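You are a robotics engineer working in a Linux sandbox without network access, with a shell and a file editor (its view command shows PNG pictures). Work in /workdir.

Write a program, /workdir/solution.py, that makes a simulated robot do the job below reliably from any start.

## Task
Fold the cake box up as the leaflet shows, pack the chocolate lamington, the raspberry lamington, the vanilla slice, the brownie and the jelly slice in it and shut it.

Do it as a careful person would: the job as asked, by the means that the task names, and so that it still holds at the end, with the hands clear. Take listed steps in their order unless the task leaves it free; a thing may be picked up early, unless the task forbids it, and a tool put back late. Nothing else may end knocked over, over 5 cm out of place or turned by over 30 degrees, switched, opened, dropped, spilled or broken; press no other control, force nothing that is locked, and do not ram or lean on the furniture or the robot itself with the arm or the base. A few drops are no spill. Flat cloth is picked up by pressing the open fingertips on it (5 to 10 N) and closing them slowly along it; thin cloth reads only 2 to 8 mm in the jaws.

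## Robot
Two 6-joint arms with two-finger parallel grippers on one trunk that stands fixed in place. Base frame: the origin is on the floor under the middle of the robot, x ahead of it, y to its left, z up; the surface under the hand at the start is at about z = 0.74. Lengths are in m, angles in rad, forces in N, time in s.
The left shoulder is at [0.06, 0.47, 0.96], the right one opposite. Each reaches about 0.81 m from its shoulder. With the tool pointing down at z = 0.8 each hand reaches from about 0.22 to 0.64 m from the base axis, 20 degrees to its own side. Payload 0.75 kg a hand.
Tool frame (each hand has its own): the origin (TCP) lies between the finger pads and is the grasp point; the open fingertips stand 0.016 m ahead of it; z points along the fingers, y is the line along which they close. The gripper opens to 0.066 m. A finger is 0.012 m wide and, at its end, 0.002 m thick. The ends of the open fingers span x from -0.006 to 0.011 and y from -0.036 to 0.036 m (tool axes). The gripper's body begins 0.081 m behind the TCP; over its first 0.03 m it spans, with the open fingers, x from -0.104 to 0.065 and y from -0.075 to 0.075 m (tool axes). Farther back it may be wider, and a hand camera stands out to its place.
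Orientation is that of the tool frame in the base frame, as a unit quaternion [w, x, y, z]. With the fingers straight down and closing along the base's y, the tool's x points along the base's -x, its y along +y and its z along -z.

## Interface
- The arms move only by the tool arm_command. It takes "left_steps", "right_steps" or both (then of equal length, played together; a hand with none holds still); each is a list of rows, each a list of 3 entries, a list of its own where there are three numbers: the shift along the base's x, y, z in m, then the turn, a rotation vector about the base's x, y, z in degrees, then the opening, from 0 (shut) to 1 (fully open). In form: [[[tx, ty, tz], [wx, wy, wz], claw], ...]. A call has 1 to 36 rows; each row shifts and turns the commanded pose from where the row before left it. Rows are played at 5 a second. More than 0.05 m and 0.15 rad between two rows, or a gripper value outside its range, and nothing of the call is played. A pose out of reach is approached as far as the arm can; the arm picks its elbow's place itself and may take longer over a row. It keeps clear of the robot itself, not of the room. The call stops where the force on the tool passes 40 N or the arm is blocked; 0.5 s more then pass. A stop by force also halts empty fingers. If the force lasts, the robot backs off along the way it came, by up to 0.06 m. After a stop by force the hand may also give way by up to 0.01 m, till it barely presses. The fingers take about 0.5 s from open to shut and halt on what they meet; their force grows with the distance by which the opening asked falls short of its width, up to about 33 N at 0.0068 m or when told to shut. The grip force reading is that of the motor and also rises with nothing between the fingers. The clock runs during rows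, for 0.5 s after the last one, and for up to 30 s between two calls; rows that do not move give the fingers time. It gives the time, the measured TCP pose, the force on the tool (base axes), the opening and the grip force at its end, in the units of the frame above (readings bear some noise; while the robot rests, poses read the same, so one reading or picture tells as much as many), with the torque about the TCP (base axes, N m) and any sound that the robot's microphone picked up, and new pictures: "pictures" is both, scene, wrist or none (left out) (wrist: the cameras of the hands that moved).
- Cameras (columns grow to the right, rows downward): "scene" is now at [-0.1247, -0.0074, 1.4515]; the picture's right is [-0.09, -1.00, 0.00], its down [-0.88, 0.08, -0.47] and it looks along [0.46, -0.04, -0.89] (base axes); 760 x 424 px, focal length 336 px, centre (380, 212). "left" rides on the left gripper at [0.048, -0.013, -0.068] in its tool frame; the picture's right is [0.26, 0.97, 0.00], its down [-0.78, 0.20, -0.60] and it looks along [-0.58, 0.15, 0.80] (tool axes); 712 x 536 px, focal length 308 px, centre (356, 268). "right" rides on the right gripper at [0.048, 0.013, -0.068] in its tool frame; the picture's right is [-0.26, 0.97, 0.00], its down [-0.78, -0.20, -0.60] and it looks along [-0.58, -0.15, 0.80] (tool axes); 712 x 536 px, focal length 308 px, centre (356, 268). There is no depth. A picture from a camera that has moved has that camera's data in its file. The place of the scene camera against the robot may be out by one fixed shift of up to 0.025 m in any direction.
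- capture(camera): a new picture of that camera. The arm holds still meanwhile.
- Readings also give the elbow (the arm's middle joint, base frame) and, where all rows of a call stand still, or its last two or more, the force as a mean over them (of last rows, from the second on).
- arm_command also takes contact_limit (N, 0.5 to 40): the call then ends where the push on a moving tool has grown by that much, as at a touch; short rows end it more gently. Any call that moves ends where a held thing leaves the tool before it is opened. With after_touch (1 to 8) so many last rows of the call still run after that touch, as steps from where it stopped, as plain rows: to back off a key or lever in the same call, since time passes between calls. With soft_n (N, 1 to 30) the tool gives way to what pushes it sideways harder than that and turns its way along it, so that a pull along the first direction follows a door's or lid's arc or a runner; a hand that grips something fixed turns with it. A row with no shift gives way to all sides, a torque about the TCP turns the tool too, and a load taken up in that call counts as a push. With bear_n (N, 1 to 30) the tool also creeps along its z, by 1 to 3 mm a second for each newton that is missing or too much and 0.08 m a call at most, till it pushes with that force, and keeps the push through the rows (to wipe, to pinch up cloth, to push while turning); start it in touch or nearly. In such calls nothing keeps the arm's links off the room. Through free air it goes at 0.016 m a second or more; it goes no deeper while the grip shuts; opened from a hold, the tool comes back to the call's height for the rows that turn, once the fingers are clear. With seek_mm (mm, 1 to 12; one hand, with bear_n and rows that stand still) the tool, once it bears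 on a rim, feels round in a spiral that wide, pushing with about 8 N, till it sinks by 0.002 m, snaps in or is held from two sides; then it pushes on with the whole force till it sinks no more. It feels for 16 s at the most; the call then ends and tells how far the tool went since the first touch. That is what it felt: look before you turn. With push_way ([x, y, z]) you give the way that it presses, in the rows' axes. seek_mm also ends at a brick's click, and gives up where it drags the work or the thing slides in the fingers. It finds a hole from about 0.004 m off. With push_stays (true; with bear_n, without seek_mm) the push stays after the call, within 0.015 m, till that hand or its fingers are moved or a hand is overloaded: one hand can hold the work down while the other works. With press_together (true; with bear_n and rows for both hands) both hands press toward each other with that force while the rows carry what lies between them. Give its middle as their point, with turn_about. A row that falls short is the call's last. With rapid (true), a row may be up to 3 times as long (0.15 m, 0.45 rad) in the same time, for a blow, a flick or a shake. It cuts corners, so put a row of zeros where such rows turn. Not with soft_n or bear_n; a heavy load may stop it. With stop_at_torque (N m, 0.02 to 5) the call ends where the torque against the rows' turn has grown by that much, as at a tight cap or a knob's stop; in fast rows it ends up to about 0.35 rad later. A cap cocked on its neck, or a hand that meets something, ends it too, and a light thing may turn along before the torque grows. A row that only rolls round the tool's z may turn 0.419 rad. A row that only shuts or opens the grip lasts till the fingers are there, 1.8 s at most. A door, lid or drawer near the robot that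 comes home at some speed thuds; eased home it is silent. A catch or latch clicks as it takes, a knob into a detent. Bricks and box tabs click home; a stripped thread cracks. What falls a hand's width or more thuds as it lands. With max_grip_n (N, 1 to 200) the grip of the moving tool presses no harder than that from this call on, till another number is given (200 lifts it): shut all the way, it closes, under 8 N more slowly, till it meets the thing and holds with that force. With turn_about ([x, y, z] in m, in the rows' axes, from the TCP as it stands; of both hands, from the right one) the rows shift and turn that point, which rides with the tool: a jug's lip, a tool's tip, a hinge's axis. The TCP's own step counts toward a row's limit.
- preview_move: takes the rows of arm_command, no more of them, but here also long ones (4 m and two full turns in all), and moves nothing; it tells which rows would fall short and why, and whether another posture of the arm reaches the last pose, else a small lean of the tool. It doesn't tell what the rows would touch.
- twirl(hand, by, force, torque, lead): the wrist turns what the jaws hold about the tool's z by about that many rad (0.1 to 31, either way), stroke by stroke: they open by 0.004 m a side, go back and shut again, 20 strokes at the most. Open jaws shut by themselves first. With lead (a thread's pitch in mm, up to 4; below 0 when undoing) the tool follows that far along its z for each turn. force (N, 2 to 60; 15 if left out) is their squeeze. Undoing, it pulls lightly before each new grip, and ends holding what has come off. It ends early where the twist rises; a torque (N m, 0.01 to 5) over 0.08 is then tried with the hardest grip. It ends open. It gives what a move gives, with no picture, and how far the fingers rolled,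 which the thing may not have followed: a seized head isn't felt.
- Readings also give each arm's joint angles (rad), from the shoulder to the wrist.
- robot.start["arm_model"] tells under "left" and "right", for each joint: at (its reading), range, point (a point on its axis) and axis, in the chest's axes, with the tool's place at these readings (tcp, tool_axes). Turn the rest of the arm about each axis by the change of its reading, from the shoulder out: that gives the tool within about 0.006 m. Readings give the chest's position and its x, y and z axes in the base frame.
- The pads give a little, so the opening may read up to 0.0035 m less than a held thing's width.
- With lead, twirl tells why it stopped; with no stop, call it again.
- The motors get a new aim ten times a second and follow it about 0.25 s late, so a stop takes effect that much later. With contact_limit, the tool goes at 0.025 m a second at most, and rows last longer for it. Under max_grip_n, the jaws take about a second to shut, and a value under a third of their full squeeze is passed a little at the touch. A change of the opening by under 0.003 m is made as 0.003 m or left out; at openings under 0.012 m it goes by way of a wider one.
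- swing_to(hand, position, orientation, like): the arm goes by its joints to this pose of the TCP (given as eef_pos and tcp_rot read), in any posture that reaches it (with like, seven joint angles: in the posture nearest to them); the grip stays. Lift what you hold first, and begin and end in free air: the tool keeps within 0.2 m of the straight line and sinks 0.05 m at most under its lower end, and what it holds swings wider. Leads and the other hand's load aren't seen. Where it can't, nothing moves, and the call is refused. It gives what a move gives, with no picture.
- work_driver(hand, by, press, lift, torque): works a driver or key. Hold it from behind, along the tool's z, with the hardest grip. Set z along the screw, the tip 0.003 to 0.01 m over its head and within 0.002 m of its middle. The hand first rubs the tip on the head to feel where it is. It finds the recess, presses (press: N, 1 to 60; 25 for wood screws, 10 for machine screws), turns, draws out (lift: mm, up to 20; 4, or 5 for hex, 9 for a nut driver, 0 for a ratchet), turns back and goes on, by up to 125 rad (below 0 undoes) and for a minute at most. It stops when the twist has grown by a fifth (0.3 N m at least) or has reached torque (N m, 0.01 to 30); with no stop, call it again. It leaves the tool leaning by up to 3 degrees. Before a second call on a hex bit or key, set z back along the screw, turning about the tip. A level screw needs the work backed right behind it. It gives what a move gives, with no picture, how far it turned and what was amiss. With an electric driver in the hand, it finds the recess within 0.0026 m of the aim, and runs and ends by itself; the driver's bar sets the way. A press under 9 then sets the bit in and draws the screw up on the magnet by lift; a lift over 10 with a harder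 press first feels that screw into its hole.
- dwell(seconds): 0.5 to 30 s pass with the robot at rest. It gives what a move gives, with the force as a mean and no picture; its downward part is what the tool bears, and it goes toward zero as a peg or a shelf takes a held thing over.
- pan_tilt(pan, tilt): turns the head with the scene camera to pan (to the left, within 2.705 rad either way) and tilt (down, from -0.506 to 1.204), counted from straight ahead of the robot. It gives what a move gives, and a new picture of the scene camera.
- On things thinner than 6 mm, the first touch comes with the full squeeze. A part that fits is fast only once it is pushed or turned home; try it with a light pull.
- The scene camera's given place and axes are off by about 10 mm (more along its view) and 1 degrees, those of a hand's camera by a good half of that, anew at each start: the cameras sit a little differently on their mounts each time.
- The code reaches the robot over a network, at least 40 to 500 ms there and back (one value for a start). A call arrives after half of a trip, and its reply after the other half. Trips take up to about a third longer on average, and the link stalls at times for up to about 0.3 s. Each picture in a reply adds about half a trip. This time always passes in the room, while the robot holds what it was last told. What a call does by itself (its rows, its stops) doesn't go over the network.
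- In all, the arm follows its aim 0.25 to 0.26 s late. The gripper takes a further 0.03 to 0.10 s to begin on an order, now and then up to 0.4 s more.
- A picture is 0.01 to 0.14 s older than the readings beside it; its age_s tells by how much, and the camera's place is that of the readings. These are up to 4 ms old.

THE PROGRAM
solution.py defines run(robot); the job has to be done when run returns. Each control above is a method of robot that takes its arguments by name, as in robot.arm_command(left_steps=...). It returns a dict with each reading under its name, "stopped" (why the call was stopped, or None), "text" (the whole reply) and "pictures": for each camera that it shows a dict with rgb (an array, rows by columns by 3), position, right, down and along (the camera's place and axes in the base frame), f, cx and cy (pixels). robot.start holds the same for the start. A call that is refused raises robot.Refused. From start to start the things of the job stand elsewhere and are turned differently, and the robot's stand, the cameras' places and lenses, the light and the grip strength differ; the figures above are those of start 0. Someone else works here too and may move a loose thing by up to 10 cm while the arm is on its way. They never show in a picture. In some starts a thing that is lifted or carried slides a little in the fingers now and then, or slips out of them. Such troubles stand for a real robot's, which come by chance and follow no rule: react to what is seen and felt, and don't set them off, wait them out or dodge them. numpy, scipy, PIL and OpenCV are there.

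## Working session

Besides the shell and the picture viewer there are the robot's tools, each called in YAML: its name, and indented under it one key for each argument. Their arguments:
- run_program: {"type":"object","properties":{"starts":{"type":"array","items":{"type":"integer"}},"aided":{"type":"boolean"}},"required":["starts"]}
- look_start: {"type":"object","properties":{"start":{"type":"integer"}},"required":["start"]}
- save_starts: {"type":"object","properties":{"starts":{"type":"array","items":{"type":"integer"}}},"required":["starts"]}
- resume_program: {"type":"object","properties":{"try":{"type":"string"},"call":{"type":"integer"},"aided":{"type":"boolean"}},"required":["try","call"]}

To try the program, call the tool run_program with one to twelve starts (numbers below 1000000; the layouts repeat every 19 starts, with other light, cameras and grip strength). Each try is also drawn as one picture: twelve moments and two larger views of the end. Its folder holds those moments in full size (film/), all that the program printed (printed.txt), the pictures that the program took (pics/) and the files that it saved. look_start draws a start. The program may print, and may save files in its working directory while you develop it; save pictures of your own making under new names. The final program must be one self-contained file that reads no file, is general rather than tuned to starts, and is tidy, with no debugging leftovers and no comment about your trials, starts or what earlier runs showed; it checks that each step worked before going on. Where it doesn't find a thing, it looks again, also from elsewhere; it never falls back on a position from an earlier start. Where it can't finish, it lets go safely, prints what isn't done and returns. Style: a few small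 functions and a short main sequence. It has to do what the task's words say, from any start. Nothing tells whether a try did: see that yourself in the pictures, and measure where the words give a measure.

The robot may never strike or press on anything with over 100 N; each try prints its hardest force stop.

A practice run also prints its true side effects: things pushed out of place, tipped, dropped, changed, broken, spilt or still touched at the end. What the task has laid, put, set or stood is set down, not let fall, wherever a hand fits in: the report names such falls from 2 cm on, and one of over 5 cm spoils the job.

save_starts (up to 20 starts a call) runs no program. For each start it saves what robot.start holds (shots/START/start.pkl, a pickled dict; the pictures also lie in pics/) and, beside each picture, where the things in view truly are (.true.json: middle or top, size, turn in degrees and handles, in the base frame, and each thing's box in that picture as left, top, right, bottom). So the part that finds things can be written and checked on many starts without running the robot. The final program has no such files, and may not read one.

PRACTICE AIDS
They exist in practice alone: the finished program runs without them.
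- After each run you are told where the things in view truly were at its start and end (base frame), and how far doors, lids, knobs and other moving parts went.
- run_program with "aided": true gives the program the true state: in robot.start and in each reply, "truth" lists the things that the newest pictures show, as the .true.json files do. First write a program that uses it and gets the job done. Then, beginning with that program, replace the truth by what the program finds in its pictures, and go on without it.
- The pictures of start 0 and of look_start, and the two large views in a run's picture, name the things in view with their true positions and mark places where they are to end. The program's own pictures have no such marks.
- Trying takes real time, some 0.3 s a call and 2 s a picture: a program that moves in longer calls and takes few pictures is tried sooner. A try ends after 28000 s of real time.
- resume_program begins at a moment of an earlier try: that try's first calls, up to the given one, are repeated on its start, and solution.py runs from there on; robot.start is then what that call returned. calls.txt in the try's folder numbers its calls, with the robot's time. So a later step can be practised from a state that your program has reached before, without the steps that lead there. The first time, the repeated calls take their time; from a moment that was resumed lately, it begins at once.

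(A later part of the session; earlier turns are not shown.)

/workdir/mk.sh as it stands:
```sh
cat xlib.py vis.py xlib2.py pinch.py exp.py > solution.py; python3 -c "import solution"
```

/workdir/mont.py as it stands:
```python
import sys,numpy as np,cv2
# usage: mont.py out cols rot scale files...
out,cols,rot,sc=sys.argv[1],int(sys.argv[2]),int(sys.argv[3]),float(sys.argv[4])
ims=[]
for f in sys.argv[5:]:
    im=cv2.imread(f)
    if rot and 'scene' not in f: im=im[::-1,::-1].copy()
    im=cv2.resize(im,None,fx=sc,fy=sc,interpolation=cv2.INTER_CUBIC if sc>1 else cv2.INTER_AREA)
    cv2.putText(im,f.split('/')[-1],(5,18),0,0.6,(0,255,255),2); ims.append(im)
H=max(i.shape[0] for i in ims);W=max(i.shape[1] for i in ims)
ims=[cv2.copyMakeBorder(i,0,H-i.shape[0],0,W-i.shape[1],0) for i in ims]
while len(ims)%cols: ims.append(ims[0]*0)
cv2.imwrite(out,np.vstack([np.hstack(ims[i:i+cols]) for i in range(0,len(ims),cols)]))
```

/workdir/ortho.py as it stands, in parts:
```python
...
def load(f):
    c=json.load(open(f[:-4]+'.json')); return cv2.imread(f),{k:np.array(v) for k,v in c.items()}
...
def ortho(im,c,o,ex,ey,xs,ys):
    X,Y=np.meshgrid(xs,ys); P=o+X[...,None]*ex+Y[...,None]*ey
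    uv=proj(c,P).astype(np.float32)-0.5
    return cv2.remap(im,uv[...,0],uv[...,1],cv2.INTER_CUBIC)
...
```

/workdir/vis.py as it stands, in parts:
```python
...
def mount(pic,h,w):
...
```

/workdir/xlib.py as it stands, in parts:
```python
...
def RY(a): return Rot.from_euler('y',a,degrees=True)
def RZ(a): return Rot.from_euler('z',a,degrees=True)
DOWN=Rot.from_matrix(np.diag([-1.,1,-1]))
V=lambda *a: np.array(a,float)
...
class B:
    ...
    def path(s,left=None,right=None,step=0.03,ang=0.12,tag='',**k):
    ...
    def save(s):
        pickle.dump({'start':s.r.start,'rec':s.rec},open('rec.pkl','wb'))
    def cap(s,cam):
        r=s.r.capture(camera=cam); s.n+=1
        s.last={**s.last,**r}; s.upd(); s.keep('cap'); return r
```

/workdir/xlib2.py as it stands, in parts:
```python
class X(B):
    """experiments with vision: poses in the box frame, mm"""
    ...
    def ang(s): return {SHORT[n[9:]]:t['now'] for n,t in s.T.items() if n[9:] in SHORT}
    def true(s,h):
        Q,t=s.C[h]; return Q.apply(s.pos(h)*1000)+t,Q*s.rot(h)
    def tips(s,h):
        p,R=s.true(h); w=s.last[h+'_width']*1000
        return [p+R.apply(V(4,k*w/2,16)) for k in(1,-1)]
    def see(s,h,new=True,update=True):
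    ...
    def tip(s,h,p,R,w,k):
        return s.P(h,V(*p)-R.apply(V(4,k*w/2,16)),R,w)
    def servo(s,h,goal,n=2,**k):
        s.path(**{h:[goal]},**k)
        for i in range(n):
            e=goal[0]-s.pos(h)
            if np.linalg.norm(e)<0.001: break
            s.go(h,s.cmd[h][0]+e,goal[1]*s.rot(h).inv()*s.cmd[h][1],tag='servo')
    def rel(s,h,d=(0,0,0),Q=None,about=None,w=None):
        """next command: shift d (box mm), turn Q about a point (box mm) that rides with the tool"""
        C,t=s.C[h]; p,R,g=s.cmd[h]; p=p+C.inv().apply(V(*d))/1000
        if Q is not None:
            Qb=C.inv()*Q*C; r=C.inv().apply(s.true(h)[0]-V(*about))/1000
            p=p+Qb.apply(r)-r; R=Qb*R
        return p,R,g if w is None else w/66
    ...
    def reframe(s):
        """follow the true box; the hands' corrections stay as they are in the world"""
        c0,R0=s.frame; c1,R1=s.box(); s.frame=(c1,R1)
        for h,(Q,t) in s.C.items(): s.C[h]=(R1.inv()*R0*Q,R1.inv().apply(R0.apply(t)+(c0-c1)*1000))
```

View /workdir/start0/pics/000_scene.png

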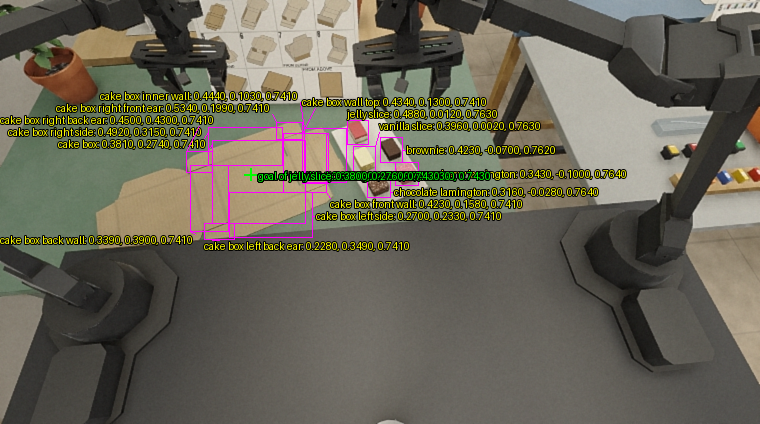

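```bash
cd /workdir; ls shots/0 shots/0/pics; cat shots/0/pics/*scene*.true.json | head -c 5000; cat ortho.py; ls runs; ls runs/021*
```

```text
shots/0:
pics
start.pkl

shots/0/pics:
000_left.json
000_left.png
000_left.true.json
000_right.json
000_right.png
000_right.true.json
000_scene.json
000_scene.png
000_scene.true.json
{"time_s": 0.0, "things": [{"name": "cake box", "centre": [0.381, 0.274, 0.741], "size": [0.183, 0.193, 0.003], "yaw": 20.0, "tilt": 0, "foot_top_z": [0.74, 0.743], "box": [212, 140, 305, 223]}, {"name": "chocolate lamington", "centre": [0.316, -0.028, 0.764], "size": [0.044, 0.044, 0.028], "yaw": -70.0, "tilt": 0, "foot_top_z": [0.75, 0.778], "box": [367, 173, 390, 197]}, {"name": "cake box inside", "top": [0.38, 0.276, 0.743], "size": [0.156, 0.156], "yaw": 20.0}, {"name": "raspberry lamington", "centre": [0.343, -0.1, 0.764], "size": [0.044, 0.044, 0.028], "yaw": -70.0, "tilt": 0, "foot_top_z": [0.75, 0.778], "box": [395, 162, 418, 185]}, {"name": "vanilla slice", "centre": [0.396, 0.002, 0.763], "size": [0.036, 0.054, 0.027], "yaw": -70.0, "tilt": 0, "foot_top_z": [0.75, 0.777], "box": [353, 146, 375, 173]}, {"name": "brownie", "centre": [0.423, -0.07, 0.762], "size": [0.036, 0.054, 0.024], "yaw": -70.0, "tilt": 0, "foot_top_z": [0.75, 0.774], "box": [380, 137, 402, 162]}, {"name": "jelly slice", "centre": [0.488, 0.012, 0.763], "size": [0.036, 0.054, 0.026], "yaw": -70.0, "tilt": 0, "foot_top_z": [0.75, 0.776], "box": [347, 120, 368, 144]}, {"name": "cake box right side", "centre": [0.492, 0.315, 0.741], "moves": "turns", "axis": [0.34, -0.94, 0.0], "pivot": [0.467, 0.305, 0.741], "now": 0.0, "shut_open": [90.0, 0.0], "box": [208, 127, 282, 165]}, {"name": "cake box back wall", "centre": [0.339, 0.39, 0.741], "moves": "turns", "axis": [0.94, 0.34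, 0.0], "pivot": [0.348, 0.365, 0.741], "now": -0.0, "shut_open": [90.0, 0.0], "box": [190, 165, 228, 231]}, {"name": "cake box right back ear", "centre": [0.45, 0.43, 0.741], "handles": [[0.438, 0.449, 0.741]], "moves": "turns", "axis": [0.94, 0.34, 0.0], "pivot": [0.461, 0.402, 0.741], "now": 0.0, "shut_open": [90.0, 0.0], "box": [186, 151, 212, 172]}, {"name": "cake box front wall", "centre": [0.423, 0.158, 0.741], "moves": "turns", "axis": [-0.94, -0.34, 0.0], "pivot": [0.414, 0.183, 0.741], "now": -0.0, "shut_open": [90.0, 0.0], "box": [283, 133, 326, 192]}, {"name": "cake box right front ear", "centre": [0.534, 0.199, 0.741], "handles": [[0.538, 0.177, 0.741]], "moves": "turns", "axis": [-0.94, -0.34, 0.0], "pivot": [0.525, 0.227, 0.741], "now": -0.0, "shut_open": [90.0, 0.0], "box": [276, 122, 302, 139]}, {"name": "cake box left side", "centre": [0.27, 0.233, 0.741], "moves": "turns", "axis": [-0.34, 0.94, 0.0], "pivot": [0.295, 0.243, 0.741], "now": 0.0, "shut_open": [90.0, 0.0], "box": [229, 192, 312, 237]}, {"name": "cake box wall top", "centre": [0.434, 0.13, 0.741], "moves": "turns", "axis": [-0.94, -0.34, 0.0], "pivot": [0.432, 0.133, 0.741], "now": -0.0, "shut_open": [90.0, 0.0], "box": [302, 133, 328, 183]}, {"name": "cake box left back ear", "centre": [0.228, 0.349, 0.741], "handles": [[0.23, 0.374, 0.741]], "moves": "turns", "axis": [0.94, 0.34, 0.0], "pivot": [0.238, 0.321, 0.741], "now": 0.0, "shut_open": [90.0, 0.0], "box": [204, 223, 234, 239]}, {"name": "cake box inner wall", "centre": [0.444, 0.103, 0.741], "handles": [[0.45, 0.085, 0.741]], "moves": "turns", "axis": [-0.94, -0.34, 0.0], "pivot": [0.435, 0.127, 0.741], "now": -0.0, "shut_open": [90.0, 0.0], "box": [304, 128, 346, 182]}]}import cv2,json,numpy as np,sys
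def load(f):
    c=json.load(open(f[:-4]+'.json')); return cv2.imread(f),{k:np.array(v) for k,v in c.items()}
def proj(c,P):
    d=P-c['position']; z=d@c['along']
    return np.stack([c['cx']+c['f']*(d@c['right'])/z,c['cy']+c['f']*(d@c['down'])/z],-1)
def ortho(im,c,o,ex,ey,xs,ys):
    X,Y=np.meshgrid(xs,ys); P=o+X[...,None]*ex+Y[...,None]*ey
    uv=proj(c,P).astype(np.float32)-0.5
    return cv2.remap(im,uv[...,0],uv[...,1],cv2.INTER_CUBIC)
if __name__=='__main__':
    outs=[]
    for n,dy in((1,0.035),(3,0.035),(2,0)):
        im,c=load(f'runs/003_start14/pics/00{n}_left.png')
        xs=np.arange(-.13,.13,.0005); ys=np.arange(.26,-.05,-.0005)
        o=ortho(im,c,np.array([.35,-.16+dy,.9]),np.array([1.,0,0]),np.array([0,0,1.]),xs,ys)
        o=(255*(o/255.)**0.55).astype(np.uint8)
        for i in range(0,620,40): cv2.line(o,(0,i),(520,i),(0,255,0),1)
        for i in range(20,520,40): cv2.line(o,(i,0),(i,620),(0,255,0),1)
        outs.append(o)
    cv2.imwrite('a.png',np.hstack(outs))
002_start4
003_start14
004_start14
005_start14
006_start14
007_start16
008_start14
008_start35
009_start16
010_start16
011_start16
012_start16
013_start16
014_start16
015_start16
016_start16
017_start16
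018_start16
019_start16
020_start16
021_start16
022_start8
calls.txt
film
film.png
pics
printed.txt
see_002.png
see_006.png
see_022.png
see_026.png
solution.py
```

```bash
cd /workdir; cat > maps.py <<'E'
import cv2,json,numpy as np
from ortho import *
outs=[]
for n in range(19):
    im,c=load(f'shots/{n}/pics/000_scene.png')
    s=0.003
    ys=np.arange(.8,-.45,-s); xs=np.arange(.85,.13,-s)
    o=ortho(im,c,np.array([0,0,.74]),np.array([0,1.,0]),np.array([1.,0,0]),ys,xs)
    px=lambda x,y:(int((.8-y)/s),int((.85-x)/s))
    for r,col in((.6,(0,255,0)),(.74,(0,255,255))):
        cv2.circle(o,px(.06,-.47),int(r/s),col,1)
    cv2.circle(o,px(.06,.47),int(.6/s),(255,128,0),1)
    cv2.putText(o,str(n),(5,20),0,.7,(0,0,255),2)
    outs.append(o)
outs.append(o*0)
cv2.imwrite('a.png',np.vstack([np.hstack(outs[i:i+4]) for i in range(0,20,4)]))
E
python3 maps.py
```

```text
(no output)
```

View /workdir/a.png

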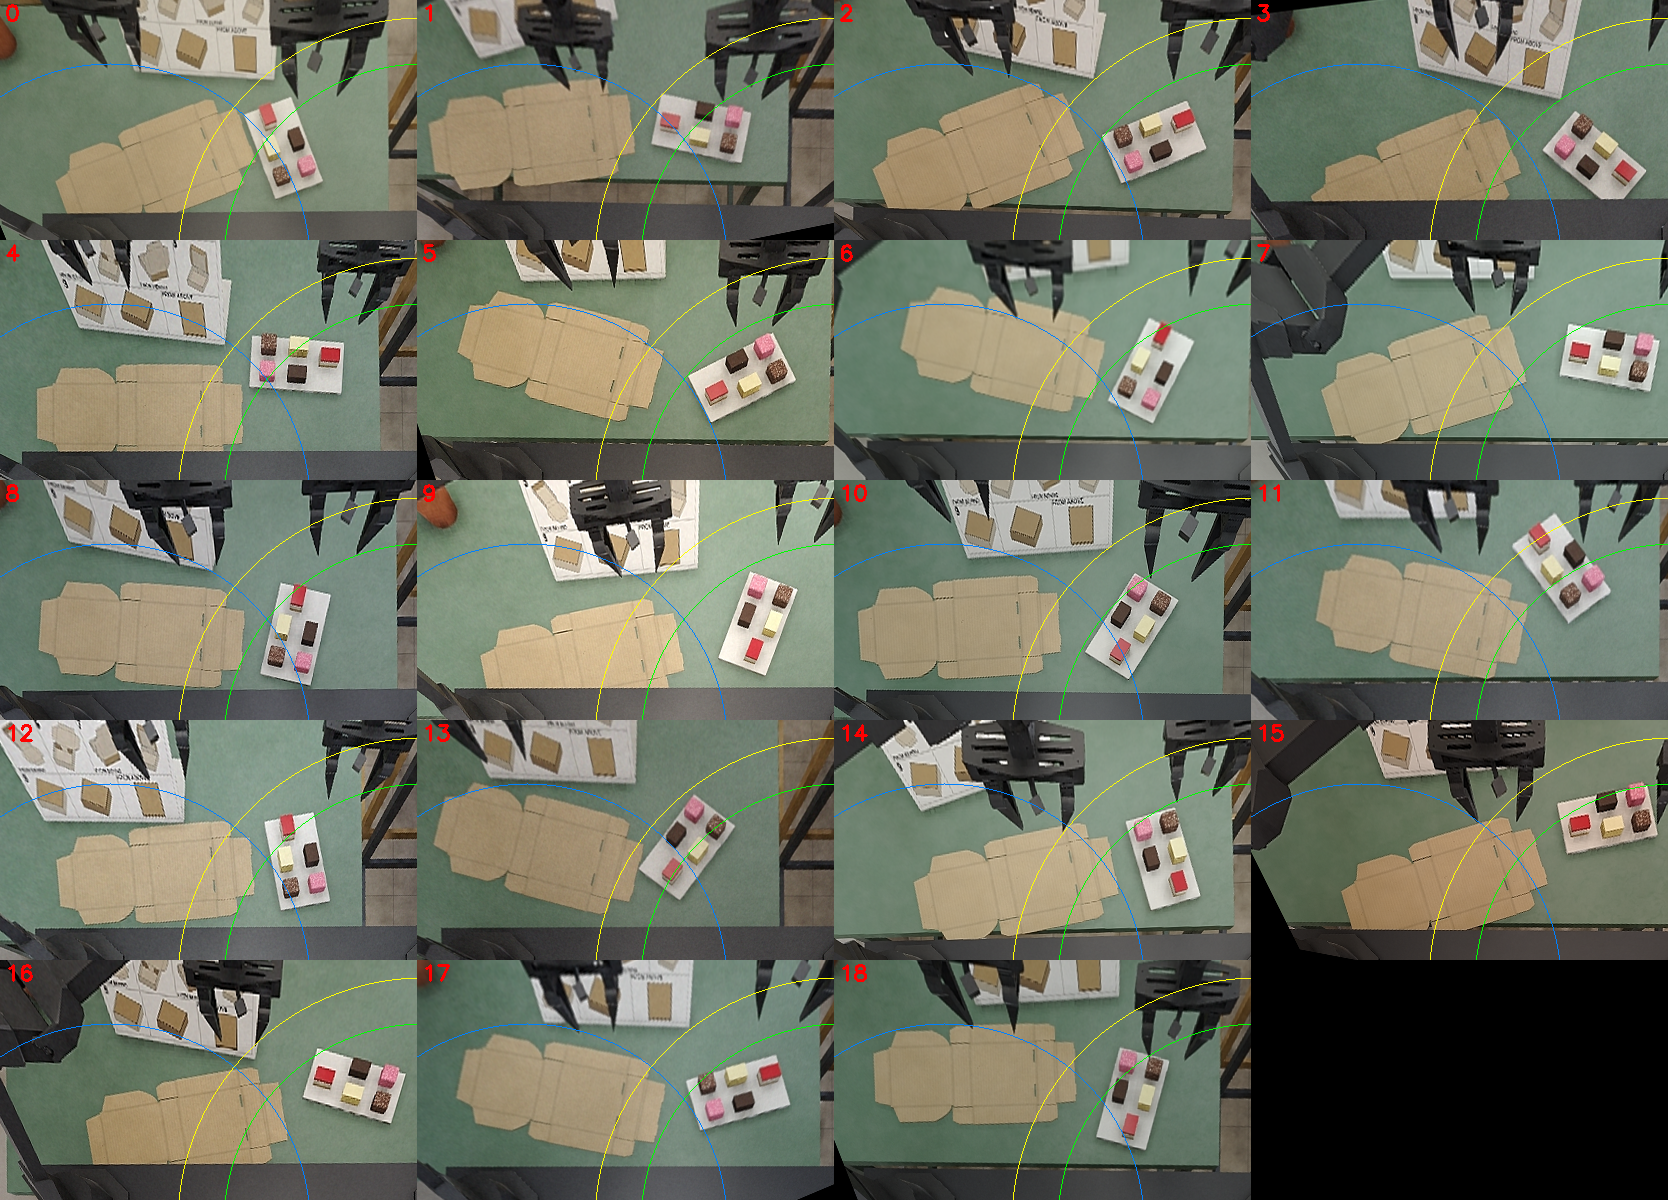

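```bash
cd /workdir
cat > pinch.py <<'E'
def A(b): return ' '.join(f'{n}={a:.0f}' if abs(a)>5 else f'{n}={a:.1f}' for n,a in b.ang().items() if abs(a)>.7)
def pinch(b,h,pt,psi,grip,seq,press=16,flip=False,lift=True):
    """psi: yaw of the outward direction (0 = -y)"""
    Z=RZ(psi); out=Z.apply(V(0,-1,0)); ax=Z.apply(V(1,0,0)); Q=lambda a: Rot.from_rotvec(np.radians(a)*ax)
    k=-1; R=Q(5.5)*Z*DOWN
    if flip: k=1; R=Q(5.5)*Z*RZ(180)*DOWN
    i=0 if k<0 else 1
    tq=lambda: b.C[h][0].apply(b.last[h+'_wrist_torque'])@ax
    b.reframe(); p=V(*pt,0)
    b.path(**{h:[b.tip(h,p+5*out+V(0,0,60),R,66,k)]},max_grip_n=200); b.see(h)
    b.servo(h,b.tip(h,p+3.5*out+V(0,0,10),R,66,k)); b.see(h)
    b.servo(h,b.tip(h,p+1.5*out+V(0,0,5),R,66,k))
    b.path(**{h:[b.rel(h,(0,0,-press))]},step=.004,tag='press')
    st=lambda: f' ({b.last[h+"_width"]*1000:.1f} g{b.last[h+"_grasp_force"]:.0f} F{b.last[h+"_force"][2]:.0f} T{tq():.1f} o{(b.tips(h)[1-i]-p)@out:.0f} z{b.tips(h)[1-i][2]:.1f}/{b.tips(h)[i][2]:.1f} {A(b)})'
    o=f'{grip}'+st(); t0=tq()
    for n in range(12):
        b.path(**{h:[b.rel(h,(0,0,0),Q(-.5),b.true(h)[0]+V(0,0,-16))]}); t0=min(t0,tq())
        if tq()>t0+0.45: break
    o+=f' n{n}'+st()
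    b.path(**{h:[b.rel(h,w=0)]},tag='close',max_grip_n=grip); o+='\n   '+st()
    for a in seq:
        b.path(**{h:[b.rel(h,(0,0,0),Q(-a),b.tips(h)[i],w=0)]},ang=.06,tag='tilt'); o+=st()
        if b.last[h+'_grasp_force']<2.5 or b.last[h+'_width']<.04: break
    if lift:
        b.path(**{h:[b.rel(h,(0,0,0),w=66)]},tag='open')
        b.path(**{h:[b.rel(h,V(0,0,60),w=66)]},tag='up')
    print(o,'=>',A(b))
E
cat > exp.py <<'E'
def run(robot):
    b=X(robot); h='left'; b.quiet=1
    for grip,press in((7,16),(10,18),(14,22)):
        pinch(b,h,(0,-205.7),0,grip,[4,6,10,12,13],press)
        if b.ang()['IW']+b.ang()['WT']>8: break
    b.save()
E
sh mk.sh
```

```text
(no output)
```

run_program:
  starts: [10]
  aided: true

```text
start 10: the program ran to its end; ended at 97 s after 70 calls; force stops 0; side effects: none; picture: runs/023_start10/film.png
truly, at the start (base frame, m): cake box middle [0.409, 0.338, 0.741], turned 4.0 degrees; chocolate lamington middle [0.464, -0.157, 0.764], turned 58.0 degrees; cake box inside top [0.409, 0.34, 0.743], turned 4.0 degrees; raspberry lamington middle [0.505, -0.091, 0.764], turned 58.0 degrees; vanilla slice middle [0.392, -0.112, 0.763], turned 58.0 degrees; brownie middle [0.432, -0.047, 0.762], turned 58.0 degrees; jelly slice middle [0.327, -0.046, 0.763], turned 58.0 degrees; cake box front wall middle [0.418, 0.215, 0.741], turned to -0.0 degrees (shut 90.0, open 0.0); cake box wall top middle [0.42, 0.185, 0.741], turned to -0.0 degrees (shut 90.0, open 0.0); cake box left front ear middle [0.3, 0.207, 0.741], turned to -0.0 degrees (shut 90.0, open 0.0); cake box inner wall middle [0.423, 0.156, 0.741], turned to -0.0 degrees (shut 90.0, open 0.0); cake box left side middle [0.291, 0.329, 0.741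], turned to 0.0 degrees (shut 90.0, open 0.0); cake box right front ear middle [0.536, 0.225, 0.741], turned to -0.0 degrees (shut 90.0, open 0.0); cake box right side middle [0.526, 0.347, 0.741], turned to 0.0 degrees (shut 90.0, open 0.0); cake board middle [0.412, -0.08, 0.745], turned 58.0 degrees; cake box back wall middle [0.399, 0.461, 0.741], turned to -0.0 degrees (shut 90.0, open 0.0)
truly, at the end (base frame, m): cake box middle [0.41, 0.345, 0.742], turned 5.0 degrees; chocolate lamington middle [0.464, -0.157, 0.764], turned 58.0 degrees; cake box inside top [0.41, 0.347, 0.743], turned 5.0 degrees; raspberry lamington middle [0.505, -0.091, 0.764], turned 58.0 degrees; vanilla slice middle [0.392, -0.112, 0.763], turned 58.0 degrees; brownie middle [0.432, -0.047, 0.762], turned 58.0 degrees; jelly slice middle [0.327, -0.046, 0.763], turned 58.0 degrees; cake box inner wall middle [0.426, 0.163, 0.742], turned to 0.6 degrees (shut 90.0, open 0.0); cake box wall top middle [0.423, 0.192, 0.742], turned to 0.1 degrees (shut 90.0, open 0.0); cake box front wall middle [0.421, 0.222, 0.742], turned to -0.0 degrees (shut 90.0, open 0.0); cake box left front ear middle [0.303, 0.213, 0.742], turned to 0.0 degrees (shut 90.0, open 0.0); cake box right front ear middle [0.538, 0.233, 0.742], turned to 0.0 degrees (shut 90.0, open 0.0); cake box left side middle [0.292, 0.335, 0.742], turned to 0.0 degrees (shut 90.0, open 0.0); cake box right side middle [0.528, 0.355, 0.742], turned to 0.0 degrees (shut 90.0, open 0.0); cake board middle [0.412, -0.08, 0.745], turned 58.0 degrees; leaflet middle [0.722, 0.198, 0.873], turned -86.0 degrees
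truly, parts that move: cake box front wall turns from 90 (shut) to 0 (open) degrees: -0 at the start, -0 to -0 on the way, -0 at the end; cake box wall top turns from 90 (shut) to 0 (open) degrees: -0 at the start, -0 to 6.3 on the way, 0.1 at the end; cake box left front ear turns from 90 (shut) to 0 (open) degrees: -0 at the start, -0 to -0 on the way, 0 at the end; cake box inner wall turns from 90 (shut) to 0 (open) degrees: -0 at the start, -0 to 5.6 on the way, 0.6 at the end; cake box left side turns from 90 (shut) to 0 (open) degrees: 0 at the start, 0 to 0 on the way, 0 at the end; cake box right front ear turns from 90 (shut) to 0 (open) degrees: -0 at the start, -0 to -0 on the way, 0 at the end; cake box right side turns from 90 (shut) to 0 (open) degrees: 0 at the start, 0 to 0 on the way, 0 at the end; cake box back wall turns from 90 (shut) to 0 (open) degrees: -0 at the start, -0 to -0 on the way, -0 at the end
7 (65.0 g0 F15 T-0.3 o1 z-3.4/3.0 ) n7 (66.0 g1 F15 T0.8 o3 z-3.7/-1.3 )
    (63.9 g6 F14 T0.7 o1 z-3.4/-1.2 ) (63.8 g6 F15 T0.8 o1 z0.5/-1.7 WT=2.7 IW=2.3) (63.4 g5 F14 T0.7 o1 z6.7/-2.1 WT=6 IW=6) (49.9 g0 F2 T0.1 o-7 z13.7/-2.1 ) => 
10 (65.0 g0 F13 T-0.2 o2 z-3.7/2.1 ) n7 (66.0 g0 F16 T0.8 o4 z-3.1/-1.3 )
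    (62.5 g9 F15 T0.6 o2 z-2.8/-1.4 ) (62.4 g9 F15 T0.8 o2 z0.8/-2.0 WT=2.5 IW=2.3) (62.1 g8 F14 T0.8 o2 z6.8/-2.3 WT=6 IW=6) (48.1 g0 F2 T0.0 o-7 z13.3/-2.3 ) => 
14 (65.0 g0 F15 T-0.2 o4 z-3.8/2.0 ) n6 (66.0 g0 F15 T0.7 o5 z-3.9/-1.6 )
    (61.3 g12 F16 T0.7 o2 z-3.4/-1.5 ) (61.2 g12 F15 T0.8 o2 z0.3/-2.0 WT=2.5 IW=2.2) (42.4 g1 F12 T0.3 o-8 z3.7/-2.5 ) =>
```

```bash
cd /workdir; ls runs/023_start10; python3 mont.py a.png 2 1 1 $(ls runs/023_start10/see_* | head -2)
```

```text
calls.txt
film
film.png
pics
printed.txt
rec.pkl
see_002.png
see_006.png
see_026.png
see_030.png
see_050.png
see_054.png
solution.py
```

View /workdir/a.png

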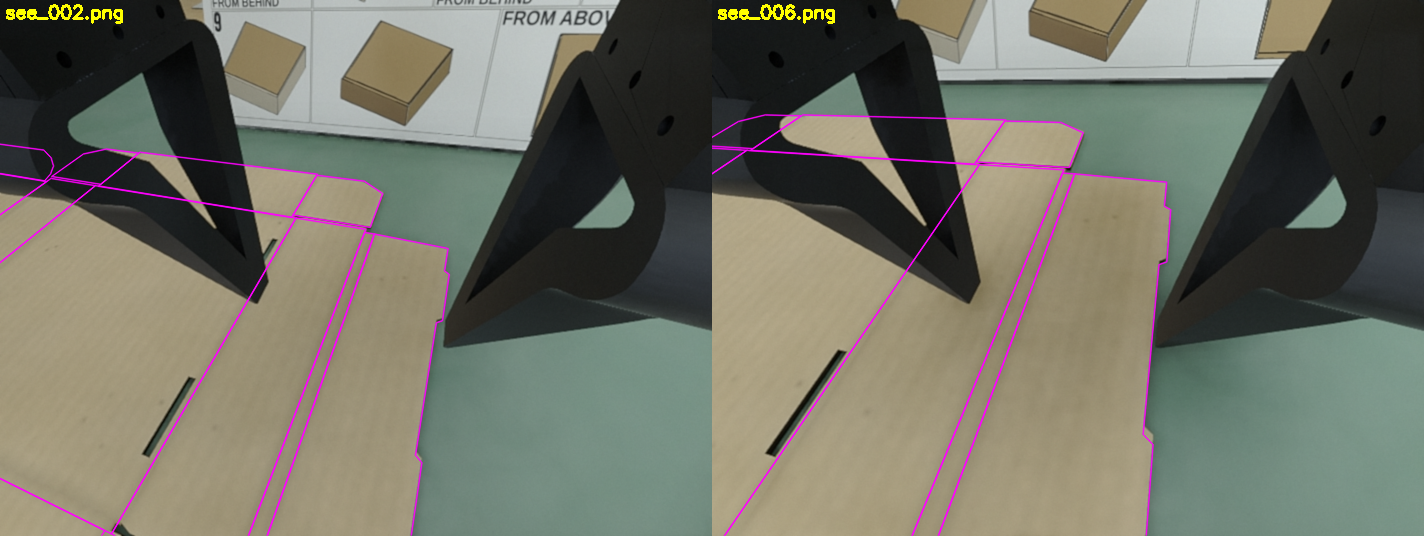

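```bash
cd /workdir; cat > chk.py <<'E'
import pickle,sys,numpy as np
from vis import *
np.set_printoptions(precision=1,suppress=True)
d=pickle.load(open(sys.argv[1]+'/rec.pkl','rb'))
st=d['start']; R0,t0=mount(st['pictures']['left'],'left',st['left_width']*1000); print('start',t0,st['left_width'],st['pictures']['left']['f'])
for r in d['rec']:
    if r['tag']=='cap' and 'left' in r['pictures']:
        R,t=mount(r['pictures']['left'],'left',r['left_width']*1000); print(t,np.degrees(Rot.from_matrix(R@R0.T).as_rotvec()),r['left_width'])
E
python3 chk.py runs/023_start10; python3 -c "
import pickle;d=pickle.load(open('shots/10/start.pkl','rb'));print(d['text'][:1500]);print(d['arm_model']['left'])"
```

```text
start [ 53.7 -15.6 -80.3] 0.066 307.5
[ 53.7 -15.8 -80.3] [-0.  -0.  -0.1] 0.066
[ 53.1 -14.4 -82.7] [0.9 0.7 0.2] 0.066
[ 53.5 -15.7 -80.3] [-0.   0.1 -0. ] 0.0658
[ 52.8 -13.5 -84.5] [1.7 1.2 0.2] 0.0658
[ 53.7 -15.7 -80.4] [-0.  0. -0.] 0.066
[ 53.5 -16.  -80.4] [-0.1  0.1 -0.1] 0.066
time_s: 0.0
left_eef_pos: [0.3886, 0.2504, 1.0405]
left_tcp_rot: [-0.006, 0.002, 1.0, 0.004]
left_force: [0.6, 0.0, 0.0]
left_wrist_torque: [0.0, -0.02, 0.01]
left_width: 0.066
left_grasp_force: 0.1
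left_joint angles: [0.588, 0.131, 0.0, 1.471, 0.002, 1.555, 0.585]
left_elbow: [0.1421, 0.415, 1.25]
right_eef_pos: [0.273, -0.0926, 1.0581]
right_tcp_rot: [-0.004, -0.002, 1.0, -0.007]
right_force: [0.3, -0.4, -0.2]
right_wrist_torque: [0.03, 0.0, 0.02]
right_width: 0.066
right_grasp_force: 0.0
right_joint angles: [1.056, 0.271, 0.0, 1.216, 0.0, 1.67, 1.052]
right_elbow: [0.1281, -0.35, 1.233]
chest position: [0.0002, -0.0001, 0.9599]
chest axes: [[1.0, 0.0, 0.0], [0.0, 1.0, 0.0], [0.0, 0.0, 1.0]]
head pan, tilt: [0.431, 1.04]
{'at': [0.58853, 0.13125, 0.0, 1.47061, 0.00175, 1.55439, 0.58486], 'range': [[-3.05433, 3.05433], [-1.81514, 1.22173], [0.0, 0.0], [0.03491, 3.10669], [-3.05433, 3.05433], [-1.8326, 2.19911], [-3.05433, 3.05433]], 'point': [[0.06, 0.47, -0.048], [0.06, 0.47, 0.0], [0.06, 0.47, 0.0], [0.1418, 0.4154, 0.2896], [0.308, 0.3045, 0.2834], [0.3912, 0.249, 0.2803], [0.3898, 0.2497, 0.1756]], 'axis': [[0.0, 0.0, -1.0], [0.5551, 0.8318, 0.0], [0.0, 0.0, 0.0], [0.5551, 0.8318, 0.0], [-0.8314, 0.5548, 0.031], [0.5551, 0.8318, -0.0018], [0.0131, -0.0066, 0.9999]], 'slides': [False, False, False, False, False, False, False], 'tcp': [0.3886, 0.2503, 0.0806], 'tool_axes': [[-0.9999, 0.0027, 0.0123], [0.0028, 1.0, 0.0066], [-0.0123, 0.0066, -0.9999]]}
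```

```bash
cd /workdir; cat >> pinch.py <<'E'
def st(b,h):
    p,R=b.true(h); t=b.T['cake box']; c,Rb=b.frame; d=Rb.inv().apply(np.array(t['centre'])-c)*1000
    F=b.C[h][0].apply(b.last[h+'_force']); q=p+R.apply(V(4,0,16))
    return f' ({q[0]:.0f},{q[1]:.0f},{q[2]:.0f} w{b.last[h+"_width"]*1000:.0f} g{b.last[h+"_grasp_force"]:.0f} F{F[0]:.0f},{F[1]:.0f},{F[2]:.0f} b{d[0]:.0f},{d[1]:.0f},{d[2]:.0f} {A(b)})'
def edge(b,h,sx,seq=(15,20,20)):
    b.reframe(); R=RZ(90)*DOWN; Q=lambda a: RY(-sx*a)
    b.path(**{h:[b.tip(h,V(sx*118.5,-122,60),R,66,0)]},max_grip_n=200); b.see(h)
    b.servo(h,b.tip(h,V(sx*118.5,-122,25),R,66,0)); b.see(h)
    b.servo(h,b.tip(h,V(sx*118.5,-122,4),R,66,0)); o='edge'+st(b,h)
    b.path(**{h:[b.rel(h,w=0)]},max_grip_n=25); o+=st(b,h)
    for a in seq:
        b.path(**{h:[b.rel(h,(0,0,0),Q(a),V(sx*91.5,0,1.5),w=0)]},ang=.08); o+=st(b,h)
    b.path(**{h:[b.rel(h,w=66)]}); o+=st(b,h)
    b.path(**{h:[b.rel(h,V(-sx*30,0,40))]}); print(o,'=>',A(b))
def straddle(b,h,sx):
    b.reframe(); R=RZ(90)*DOWN; Q=lambda a: RY(-sx*a); H=V(sx*91.5,0,1.5)
    b.path(**{h:[b.tip(h,V(sx*86,-20,70),R,62,sx)]},max_grip_n=200); b.see(h)
    b.servo(h,b.tip(h,V(sx*86,-20,4),R,62,sx)); o='straddle'+st(b,h)
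    b.path(**{h:[b.rel(h,(0,0,-5))]}); o+=st(b,h)
    for w0,w,a in((62,45,0),(45,35,8),(35,20,8),(20,0,8)):
        b.path(**{h:[b.rel(h,Q(a).apply(V(-sx*(w0-w)/2,0,0))*V(1,0,0),Q(a),H,w=w)]},step=.004,ang=.05); o+=st(b,h)
    b.path(**{h:[b.rel(h,w=30)]}); o+=st(b,h)
    b.path(**{h:[b.rel(h,V(-sx*20,0,70))]}); b.cap(h); print(o,'=>',A(b))
E
cat > exp.py <<'E'
def run(robot):
    b=X(robot); h='left'; b.quiet=1
    for sx,e in((1,'RFE'),(-1,'LFE')):
        for i in range(2):
            pinch(b,h,(sx*112,-152),0,7,[6,14,20])
            if b.ang()[e]>3: break
        edge(b,h,sx); straddle(b,h,sx)
    b.save()
E
sh mk.sh
```

```text
(no output)
```

run_program:
  starts: [10]
  aided: true

```text
start 10: the program ran to its end; ended at 172 s after 129 calls; force stops 0; side effects: none; picture: runs/024_start10/film.png
truly, at the start (base frame, m): cake box middle [0.409, 0.338, 0.741], turned 4.0 degrees; chocolate lamington middle [0.464, -0.157, 0.764], turned 58.0 degrees; cake box inside top [0.409, 0.34, 0.743], turned 4.0 degrees; raspberry lamington middle [0.505, -0.091, 0.764], turned 58.0 degrees; vanilla slice middle [0.392, -0.112, 0.763], turned 58.0 degrees; brownie middle [0.432, -0.047, 0.762], turned 58.0 degrees; jelly slice middle [0.327, -0.046, 0.763], turned 58.0 degrees; cake box front wall middle [0.418, 0.215, 0.741], turned to -0.0 degrees (shut 90.0, open 0.0); cake box wall top middle [0.42, 0.185, 0.741], turned to -0.0 degrees (shut 90.0, open 0.0); cake box left front ear middle [0.3, 0.207, 0.741], turned to -0.0 degrees (shut 90.0, open 0.0); cake box inner wall middle [0.423, 0.156, 0.741], turned to -0.0 degrees (shut 90.0, open 0.0); cake box left side middle [0.291, 0.329, 0.741], turned to 0.0 degrees (shut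 90.0, open 0.0); cake box right front ear middle [0.536, 0.225, 0.741], turned to -0.0 degrees (shut 90.0, open 0.0); cake box right side middle [0.526, 0.347, 0.741], turned to 0.0 degrees (shut 90.0, open 0.0); cake board middle [0.412, -0.08, 0.745], turned 58.0 degrees; cake box back wall middle [0.399, 0.461, 0.741], turned to -0.0 degrees (shut 90.0, open 0.0)
truly, at the end (base frame, m): cake box middle [0.281, 0.551, 0.743], turned -25.0 degrees; chocolate lamington middle [0.464, -0.157, 0.764], turned 58.0 degrees; cake box inside top [0.282, 0.552, 0.744], turned -25.0 degrees; raspberry lamington middle [0.505, -0.091, 0.764], turned 58.0 degrees; vanilla slice middle [0.392, -0.112, 0.763], turned 58.0 degrees; brownie middle [0.432, -0.047, 0.762], turned 58.0 degrees; jelly slice middle [0.327, -0.046, 0.763], turned 58.0 degrees; cake box left side middle [0.174, 0.601, 0.742], turned to 0.9 degrees (shut 90.0, open 0.0); cake box left back ear middle [0.226, 0.712, 0.742], turned to 0.4 degrees (shut 90.0, open 0.0); cake box front wall middle [0.229, 0.439, 0.743], turned to -0.0 degrees (shut 90.0, open 0.0); cake box back wall middle [0.334, 0.662, 0.743], turned to -0.0 degrees (shut 90.0, open 0.0); cake box wall top middle [0.216, 0.412, 0.743], turned to 0.1 degrees (shut 90.0, open 0.0); cake box inner wall middle [0.204, 0.385, 0.743], turned to -0.1 degrees (shut 90.0, open 0.0); cake box right side middle [0.388, 0.501, 0.743], turned to -3.5 degrees (shut 90.0, open 0.0); cake box right front ear middle [0.337, 0.39, 0.748], turned to 10.6 degrees (shut 90.0, open 0.0); cake box right back ear middle [0.44, 0.612, 0.743], turned to 1.2 degrees (shut 90.0, open 0.0)
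truly, parts that move: cake box front wall turns from 90 (shut) to 0 (open) degrees: -0 at the start, -5.1 to 2.6 on the way, -0 at the end; cake box wall top turns from 90 (shut) to 0 (open) degrees: -0 at the start, -0 to 1.4 on the way, 0.1 at the end; cake box left front ear turns from 90 (shut) to 0 (open) degrees: -0 at the start, -0 to 0.8 on the way, 0.8 at the end; cake box inner wall turns from 90 (shut) to 0 (open) degrees: -0 at the start, -0.1 to 0.1 on the way, -0.1 at the end; cake box left side turns from 90 (shut) to 0 (open) degrees: 0 at the start, 0 to 0.9 on the way, 0.9 at the end; cake box right front ear turns from 90 (shut) to 0 (open) degrees: -0 at the start, -0 to 21.1 on the way, 10.6 at the end; cake box right side turns from 90 (shut) to 0 (open) degrees: 0 at the start, -3.5 to 32.5 on the way, -3.5 at the end; cake box back wall turns from 90 (shut) to 0 (open) degrees: -0 at the start, -0 to 2.9 on the way, -0 at the end
 1: the arm would meet the robot's body; short by 0.012 m and 0.017 rad)
120 servo l: [-146.4    0.8   72.5] [-83.6  -2.1  68.2] e[0. 0. 0.] F[1 1 2] w63.0 g0 box[0 0 3] y-25 t1 RS=-3.5 LW=1.3 |left hand out of reach, approached as far as the arm can: row 1 (row 1: the arm would meet the robot's body; short by 0.023 m and 0.035 rad)
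121 servo l: [-146.8    1.    72.4] [-84.   -1.6  68. ] e[0. 0. 0.] F[0 0 3] w63.0 g0 box[0 0 3] y-25 t1 RS=-3.5 LW=1.3 |left hand out of reach, approached as far as the arm can: row 1 (row 1: the arm would meet the robot's body; short by 0.023 m and 0.035 rad)
122  l: [-147.     0.5   71. ] [-84.2  -2.1  66.6] e[0. 0. 0.] F[ 0 -1  3] w63.0 g0 box[0 0 3] y-25 t1 RS=-3.5 LW=1.3 |left hand out of reach, approached as far as the arm can: row 1 (row 1: the arm would meet the robot's body; short by 0.004 m and 0.0 rad)
123  l: [-142.5    0.6   70.3] [-91.4  -1.7  66.7] e[0. 0. 0.] F[0 3 0] w51.2 g1 box[0 0 3] y-25 t1 RS=-3.5 LW=1.3 |left hand out of reach, approached as far as the arm can: row 2 (row 2: the arm would meet the robot's body; short by 0.003 m and 0.0 rad)
124  l: [-141.1    1.4   70.2] [-97.6  -0.8  67. ] e[0. 0. 0.] F[-2  1 -1] w43.7 g2 box[0 0 3] y-25 t1 RS=-3.5 LW=1.3 |stopped in row 1 (left hand): the arm was blocked (hand on the robot's body); the commanded pose is now the measured one
125  l: [-137.8    2.3   69.9] [-108.2    0.7   67.3] e[0. 0. 0.] F[-10   3   1] w29.8 g5 box[0 0 3] y-25 t1 RS=-3.5 LW=1.3 |left hand out of reach, approached as far as the arm can: row 2 (row 2: the arm would meet the robot's body; short by 0.004 m and 0.035 rad)
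126  l: [-135.1    3.7   69.9] [-116.2    2.7   68. ] e[0. 0. 0.] F[-16   4   0] w19.1 g7 box[0 0 3] y-25 t1 RS=-3.5 LW=1.3 |left hand out of reach, approached as far as the arm can: row 1 (row 1: the arm would meet the robot's body; short by 0.003 m and 0.017 rad)
straddle (-115,-0,70 w63 g0 F0,-0,3 b0,0,3 LFE=0.8 LS=0.9 RFE=11 RS=-3.5 RBE=1.2 LW=1.3) (-116,-1,69 w63 g0 F-0,-1,3 b0,0,3 LFE=0.8 LS=0.9 RFE=11 RS=-3.5 RBE=1.2 LW=1.3) (-117,-1,68 w51 g1 F-0,3,0 b0,0,3 LFE=0.8 LS=0.9 RFE=11 RS=-3.5 RBE=1.2 LW=1.3) (-119,0,69 w44 g2 F-2,1,-1 b0,0,3 LFE=0.8 LS=0.9 RFE=11 RS=-3.5 RBE=1.2 LW=1.3) (-123,1,69 w30 g5 F-10,3,1 b0,0,3 LFE=0.8 LS=0.9 RFE=11 RS=-3.5 RBE=1.2 LW=1.3) (-126,3,69 w19 g7 F-16,4,-0 b0,0,3 LFE=0.8 LS=0.9 RFE=11 RS=-3.5 RBE=1.2 LW=1.3) (-121,3,69 w31 g3 F-9,1,1 b0,0,3 LFE=0.8 LS=0.9 RFE=11 RS=-3.5 RBE=1.2 LW=1.3) => LFE=0.8 LS=0.9 RFE=11 RS=-3.5 RBE=1.2 LW=1.3
```

```bash
cd /workdir; head -12 runs/024_start10/printed.txt | cut -c1-900
```

```text
7 (65.4 g0 F14 T-0.3 o2 z0.0/5.8 ) n4 (65.1 g0 F16 T0.2 o2 z-0.6/3.1 )
    (62.5 g9 F13 T0.3 o-0 z-0.1/3.3 ) (62.2 g8 F15 T0.7 o0 z5.9/2.8 RFE=6) (61.6 g6 F12 T0.5 o-2 z19.8/1.8 RFE=21) (40.4 g0 F3 T0.0 o-20 z27.6/3.1 RFE=10) => RFE=8
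34  l: [  98.3 -121.2    3.8] [ 136.4 -120.9   30.2] e[0. 0. 0.] F[ 4 -5  0] w46.4 g22 box[-3  2  2] y6 t0 FW=-1.2 RS=32.5 |left hand out of reach, approached as far as the arm can: row 1 (row 1: joint 6 at its end (1 is at the shoulder); short by 0.003 m and 0.07 rad)
edge (118,-122,4 w66 g0 F-6,4,1 b-0,-1,2 RFE=8) (119,-122,4 w46 g23 F-3,2,5 b-0,-1,2 RFE=8) (119,-123,6 w46 g23 F8,-5,1 b-1,0,1 RFE=1.9 RS=14) (117,-121,17 w46 g22 F4,-3,1 b-3,2,2 FW=-1.1 WT=0.8 RS=32) (117,-121,17 w46 g22 F4,-5,0 b-3,2,2 FW=-1.2 WT=0.9 RS=32) (120,-121,23 w65 g0 F4,-1,4 b-7,3,2 FW=-1.0 WT=1.4 RFE=3.9 RS=13) => FW=-2.0 WT=1.3 RFE=5 RS=13
straddle (118,-19,3 w63 g0 F-6,1,-0 b-9,131,6 FW=1.0 WT=1.3 RFE=8 RS=3.8 BW=1.7 RBE=1.4) (118,-19,0 w63 g0 F-2,0,2 b-9,131,4 FW=1.6 WT=1.3 RFE=9 RS=3.8 BW=1.4 RBE=1.4) (112,-18,-5 w46 g9 F7,-1,3 b-8,132,2 FW=2.5 WT=1.3 RFE=10 RS=3.7 RBE=1.3) (108,-18,-2 w46 g32 F6,-1,1 b-11,133,1 FW=2.6 WT=1.3 RFE=10 RS=11 RBE=1.3) (99,-18,-1 w46 g33 F6,-2,-1 b-17,137,1 FW=1.0 WT=1.3 RFE=8 RS=18 RBE=1.2) (91,-16,2 w46 g32 F5,-1,-2 b-27,139,1 WT=1.2 RFE=8 RS=26 RBE=1.2) (91,-16,2 w46 g32 F5,-2,-2 b-27,139,2 WT=1.2 RFE=8 RS=26 RBE=1.2) => FW=-1.6 WT=1.2 RFE=5.0 RS=12 RBE=1.2
53 servo l: [-109.4  -92.7   22.9] [-109.8 -156.5   17.9] e[0. 0. 0.] F[0 0 4] w64.0 g0 box[-51  75   3] y-25 t1 RFE=10.6 RS=-3.5 RBE=1.2 |left hand out of reach, approached as far as the arm can: row 1 (row 1: the arm would meet the robot's body; short by 0.008 m and 0.017 rad)
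54 servo l: [-109.6  -92.4   22.3] [-109.9 -156.2   16.9] e[0. 0. 0.] F[0 1 4] w64.0 g0 box[-51  75   3] y-25 t1 RFE=10.6 RS=-3.5 RBE=1.2 |left hand out of reach, approached as far as the arm can: row 1 (row 1: the arm would meet the robot's body; short by 0.007 m and 0.017 rad)
56  l: [ -99.1 -114.5   36.6] [ -97.9 -178.4   40.4] e[0. 0. 0.] F[0 0 3] w64.0 g0 box[-51  75   3] y-25 t1 RFE=10.6 RS=-3.5 RBE=1.2 |left hand out of reach, approached as far as the arm can: row 1 (row 1: the arm would meet the robot's body; short by 0.02 m and 0.105 rad)
57 servo l: [ -99.3 -114.5   36.5] [ -98.1 -178.4   40.2] e[0. 0. 0.] F[0 1 3] w64.0 g0 box[-51  75   3] y-25 t1 RFE=10.6 RS=-3.5 RBE=1.2 |left hand out of reach, approached as far as the arm can: row 1 (row 1: the arm would meet the robot's body; short by 0.021 m and 0.105 rad)
58 servo l: [ -99.3 -114.4   36.3] [ -98.2 -178.3   40.1] e[0. 0. 0.] F[0 1 2] w64.0 g0 box[-51  75   3] y-25 t1 RFE=10.6 RS=-3.5 RBE=1.2 |left hand out of reach, approached as far as the arm can: row 1 (row 1: the arm would meet the robot's body; short by 0.02 m and 0.105 rad)
59 press l: [ -99.4 -114.7   36.6] [ -98.3 -178.6   40.3] e[0. 0. 0.] F[0 1 2] w64.0 g0 box[-51  75   3] y-25 t1 RFE=10.6 RS=-3.5 RBE=1.2 |left hand out of reach, approached as far as the arm can: row 1 (row 1: the arm would meet the robot's body; short by 0.004 m and 0.0 rad)
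7 (64.0 g0 F2 T0.0 o27 z40.3/36.6 LFE=0.8 LS=0.9 RFE=11 RS=-3.5 RBE=1.2) n11 (64.0 g0 F-2 T0.1 o28 z40.9/31.1 LFE=0.8 LS=0.9 RFE=11 RS=-3.5 RBE=1.2)
```

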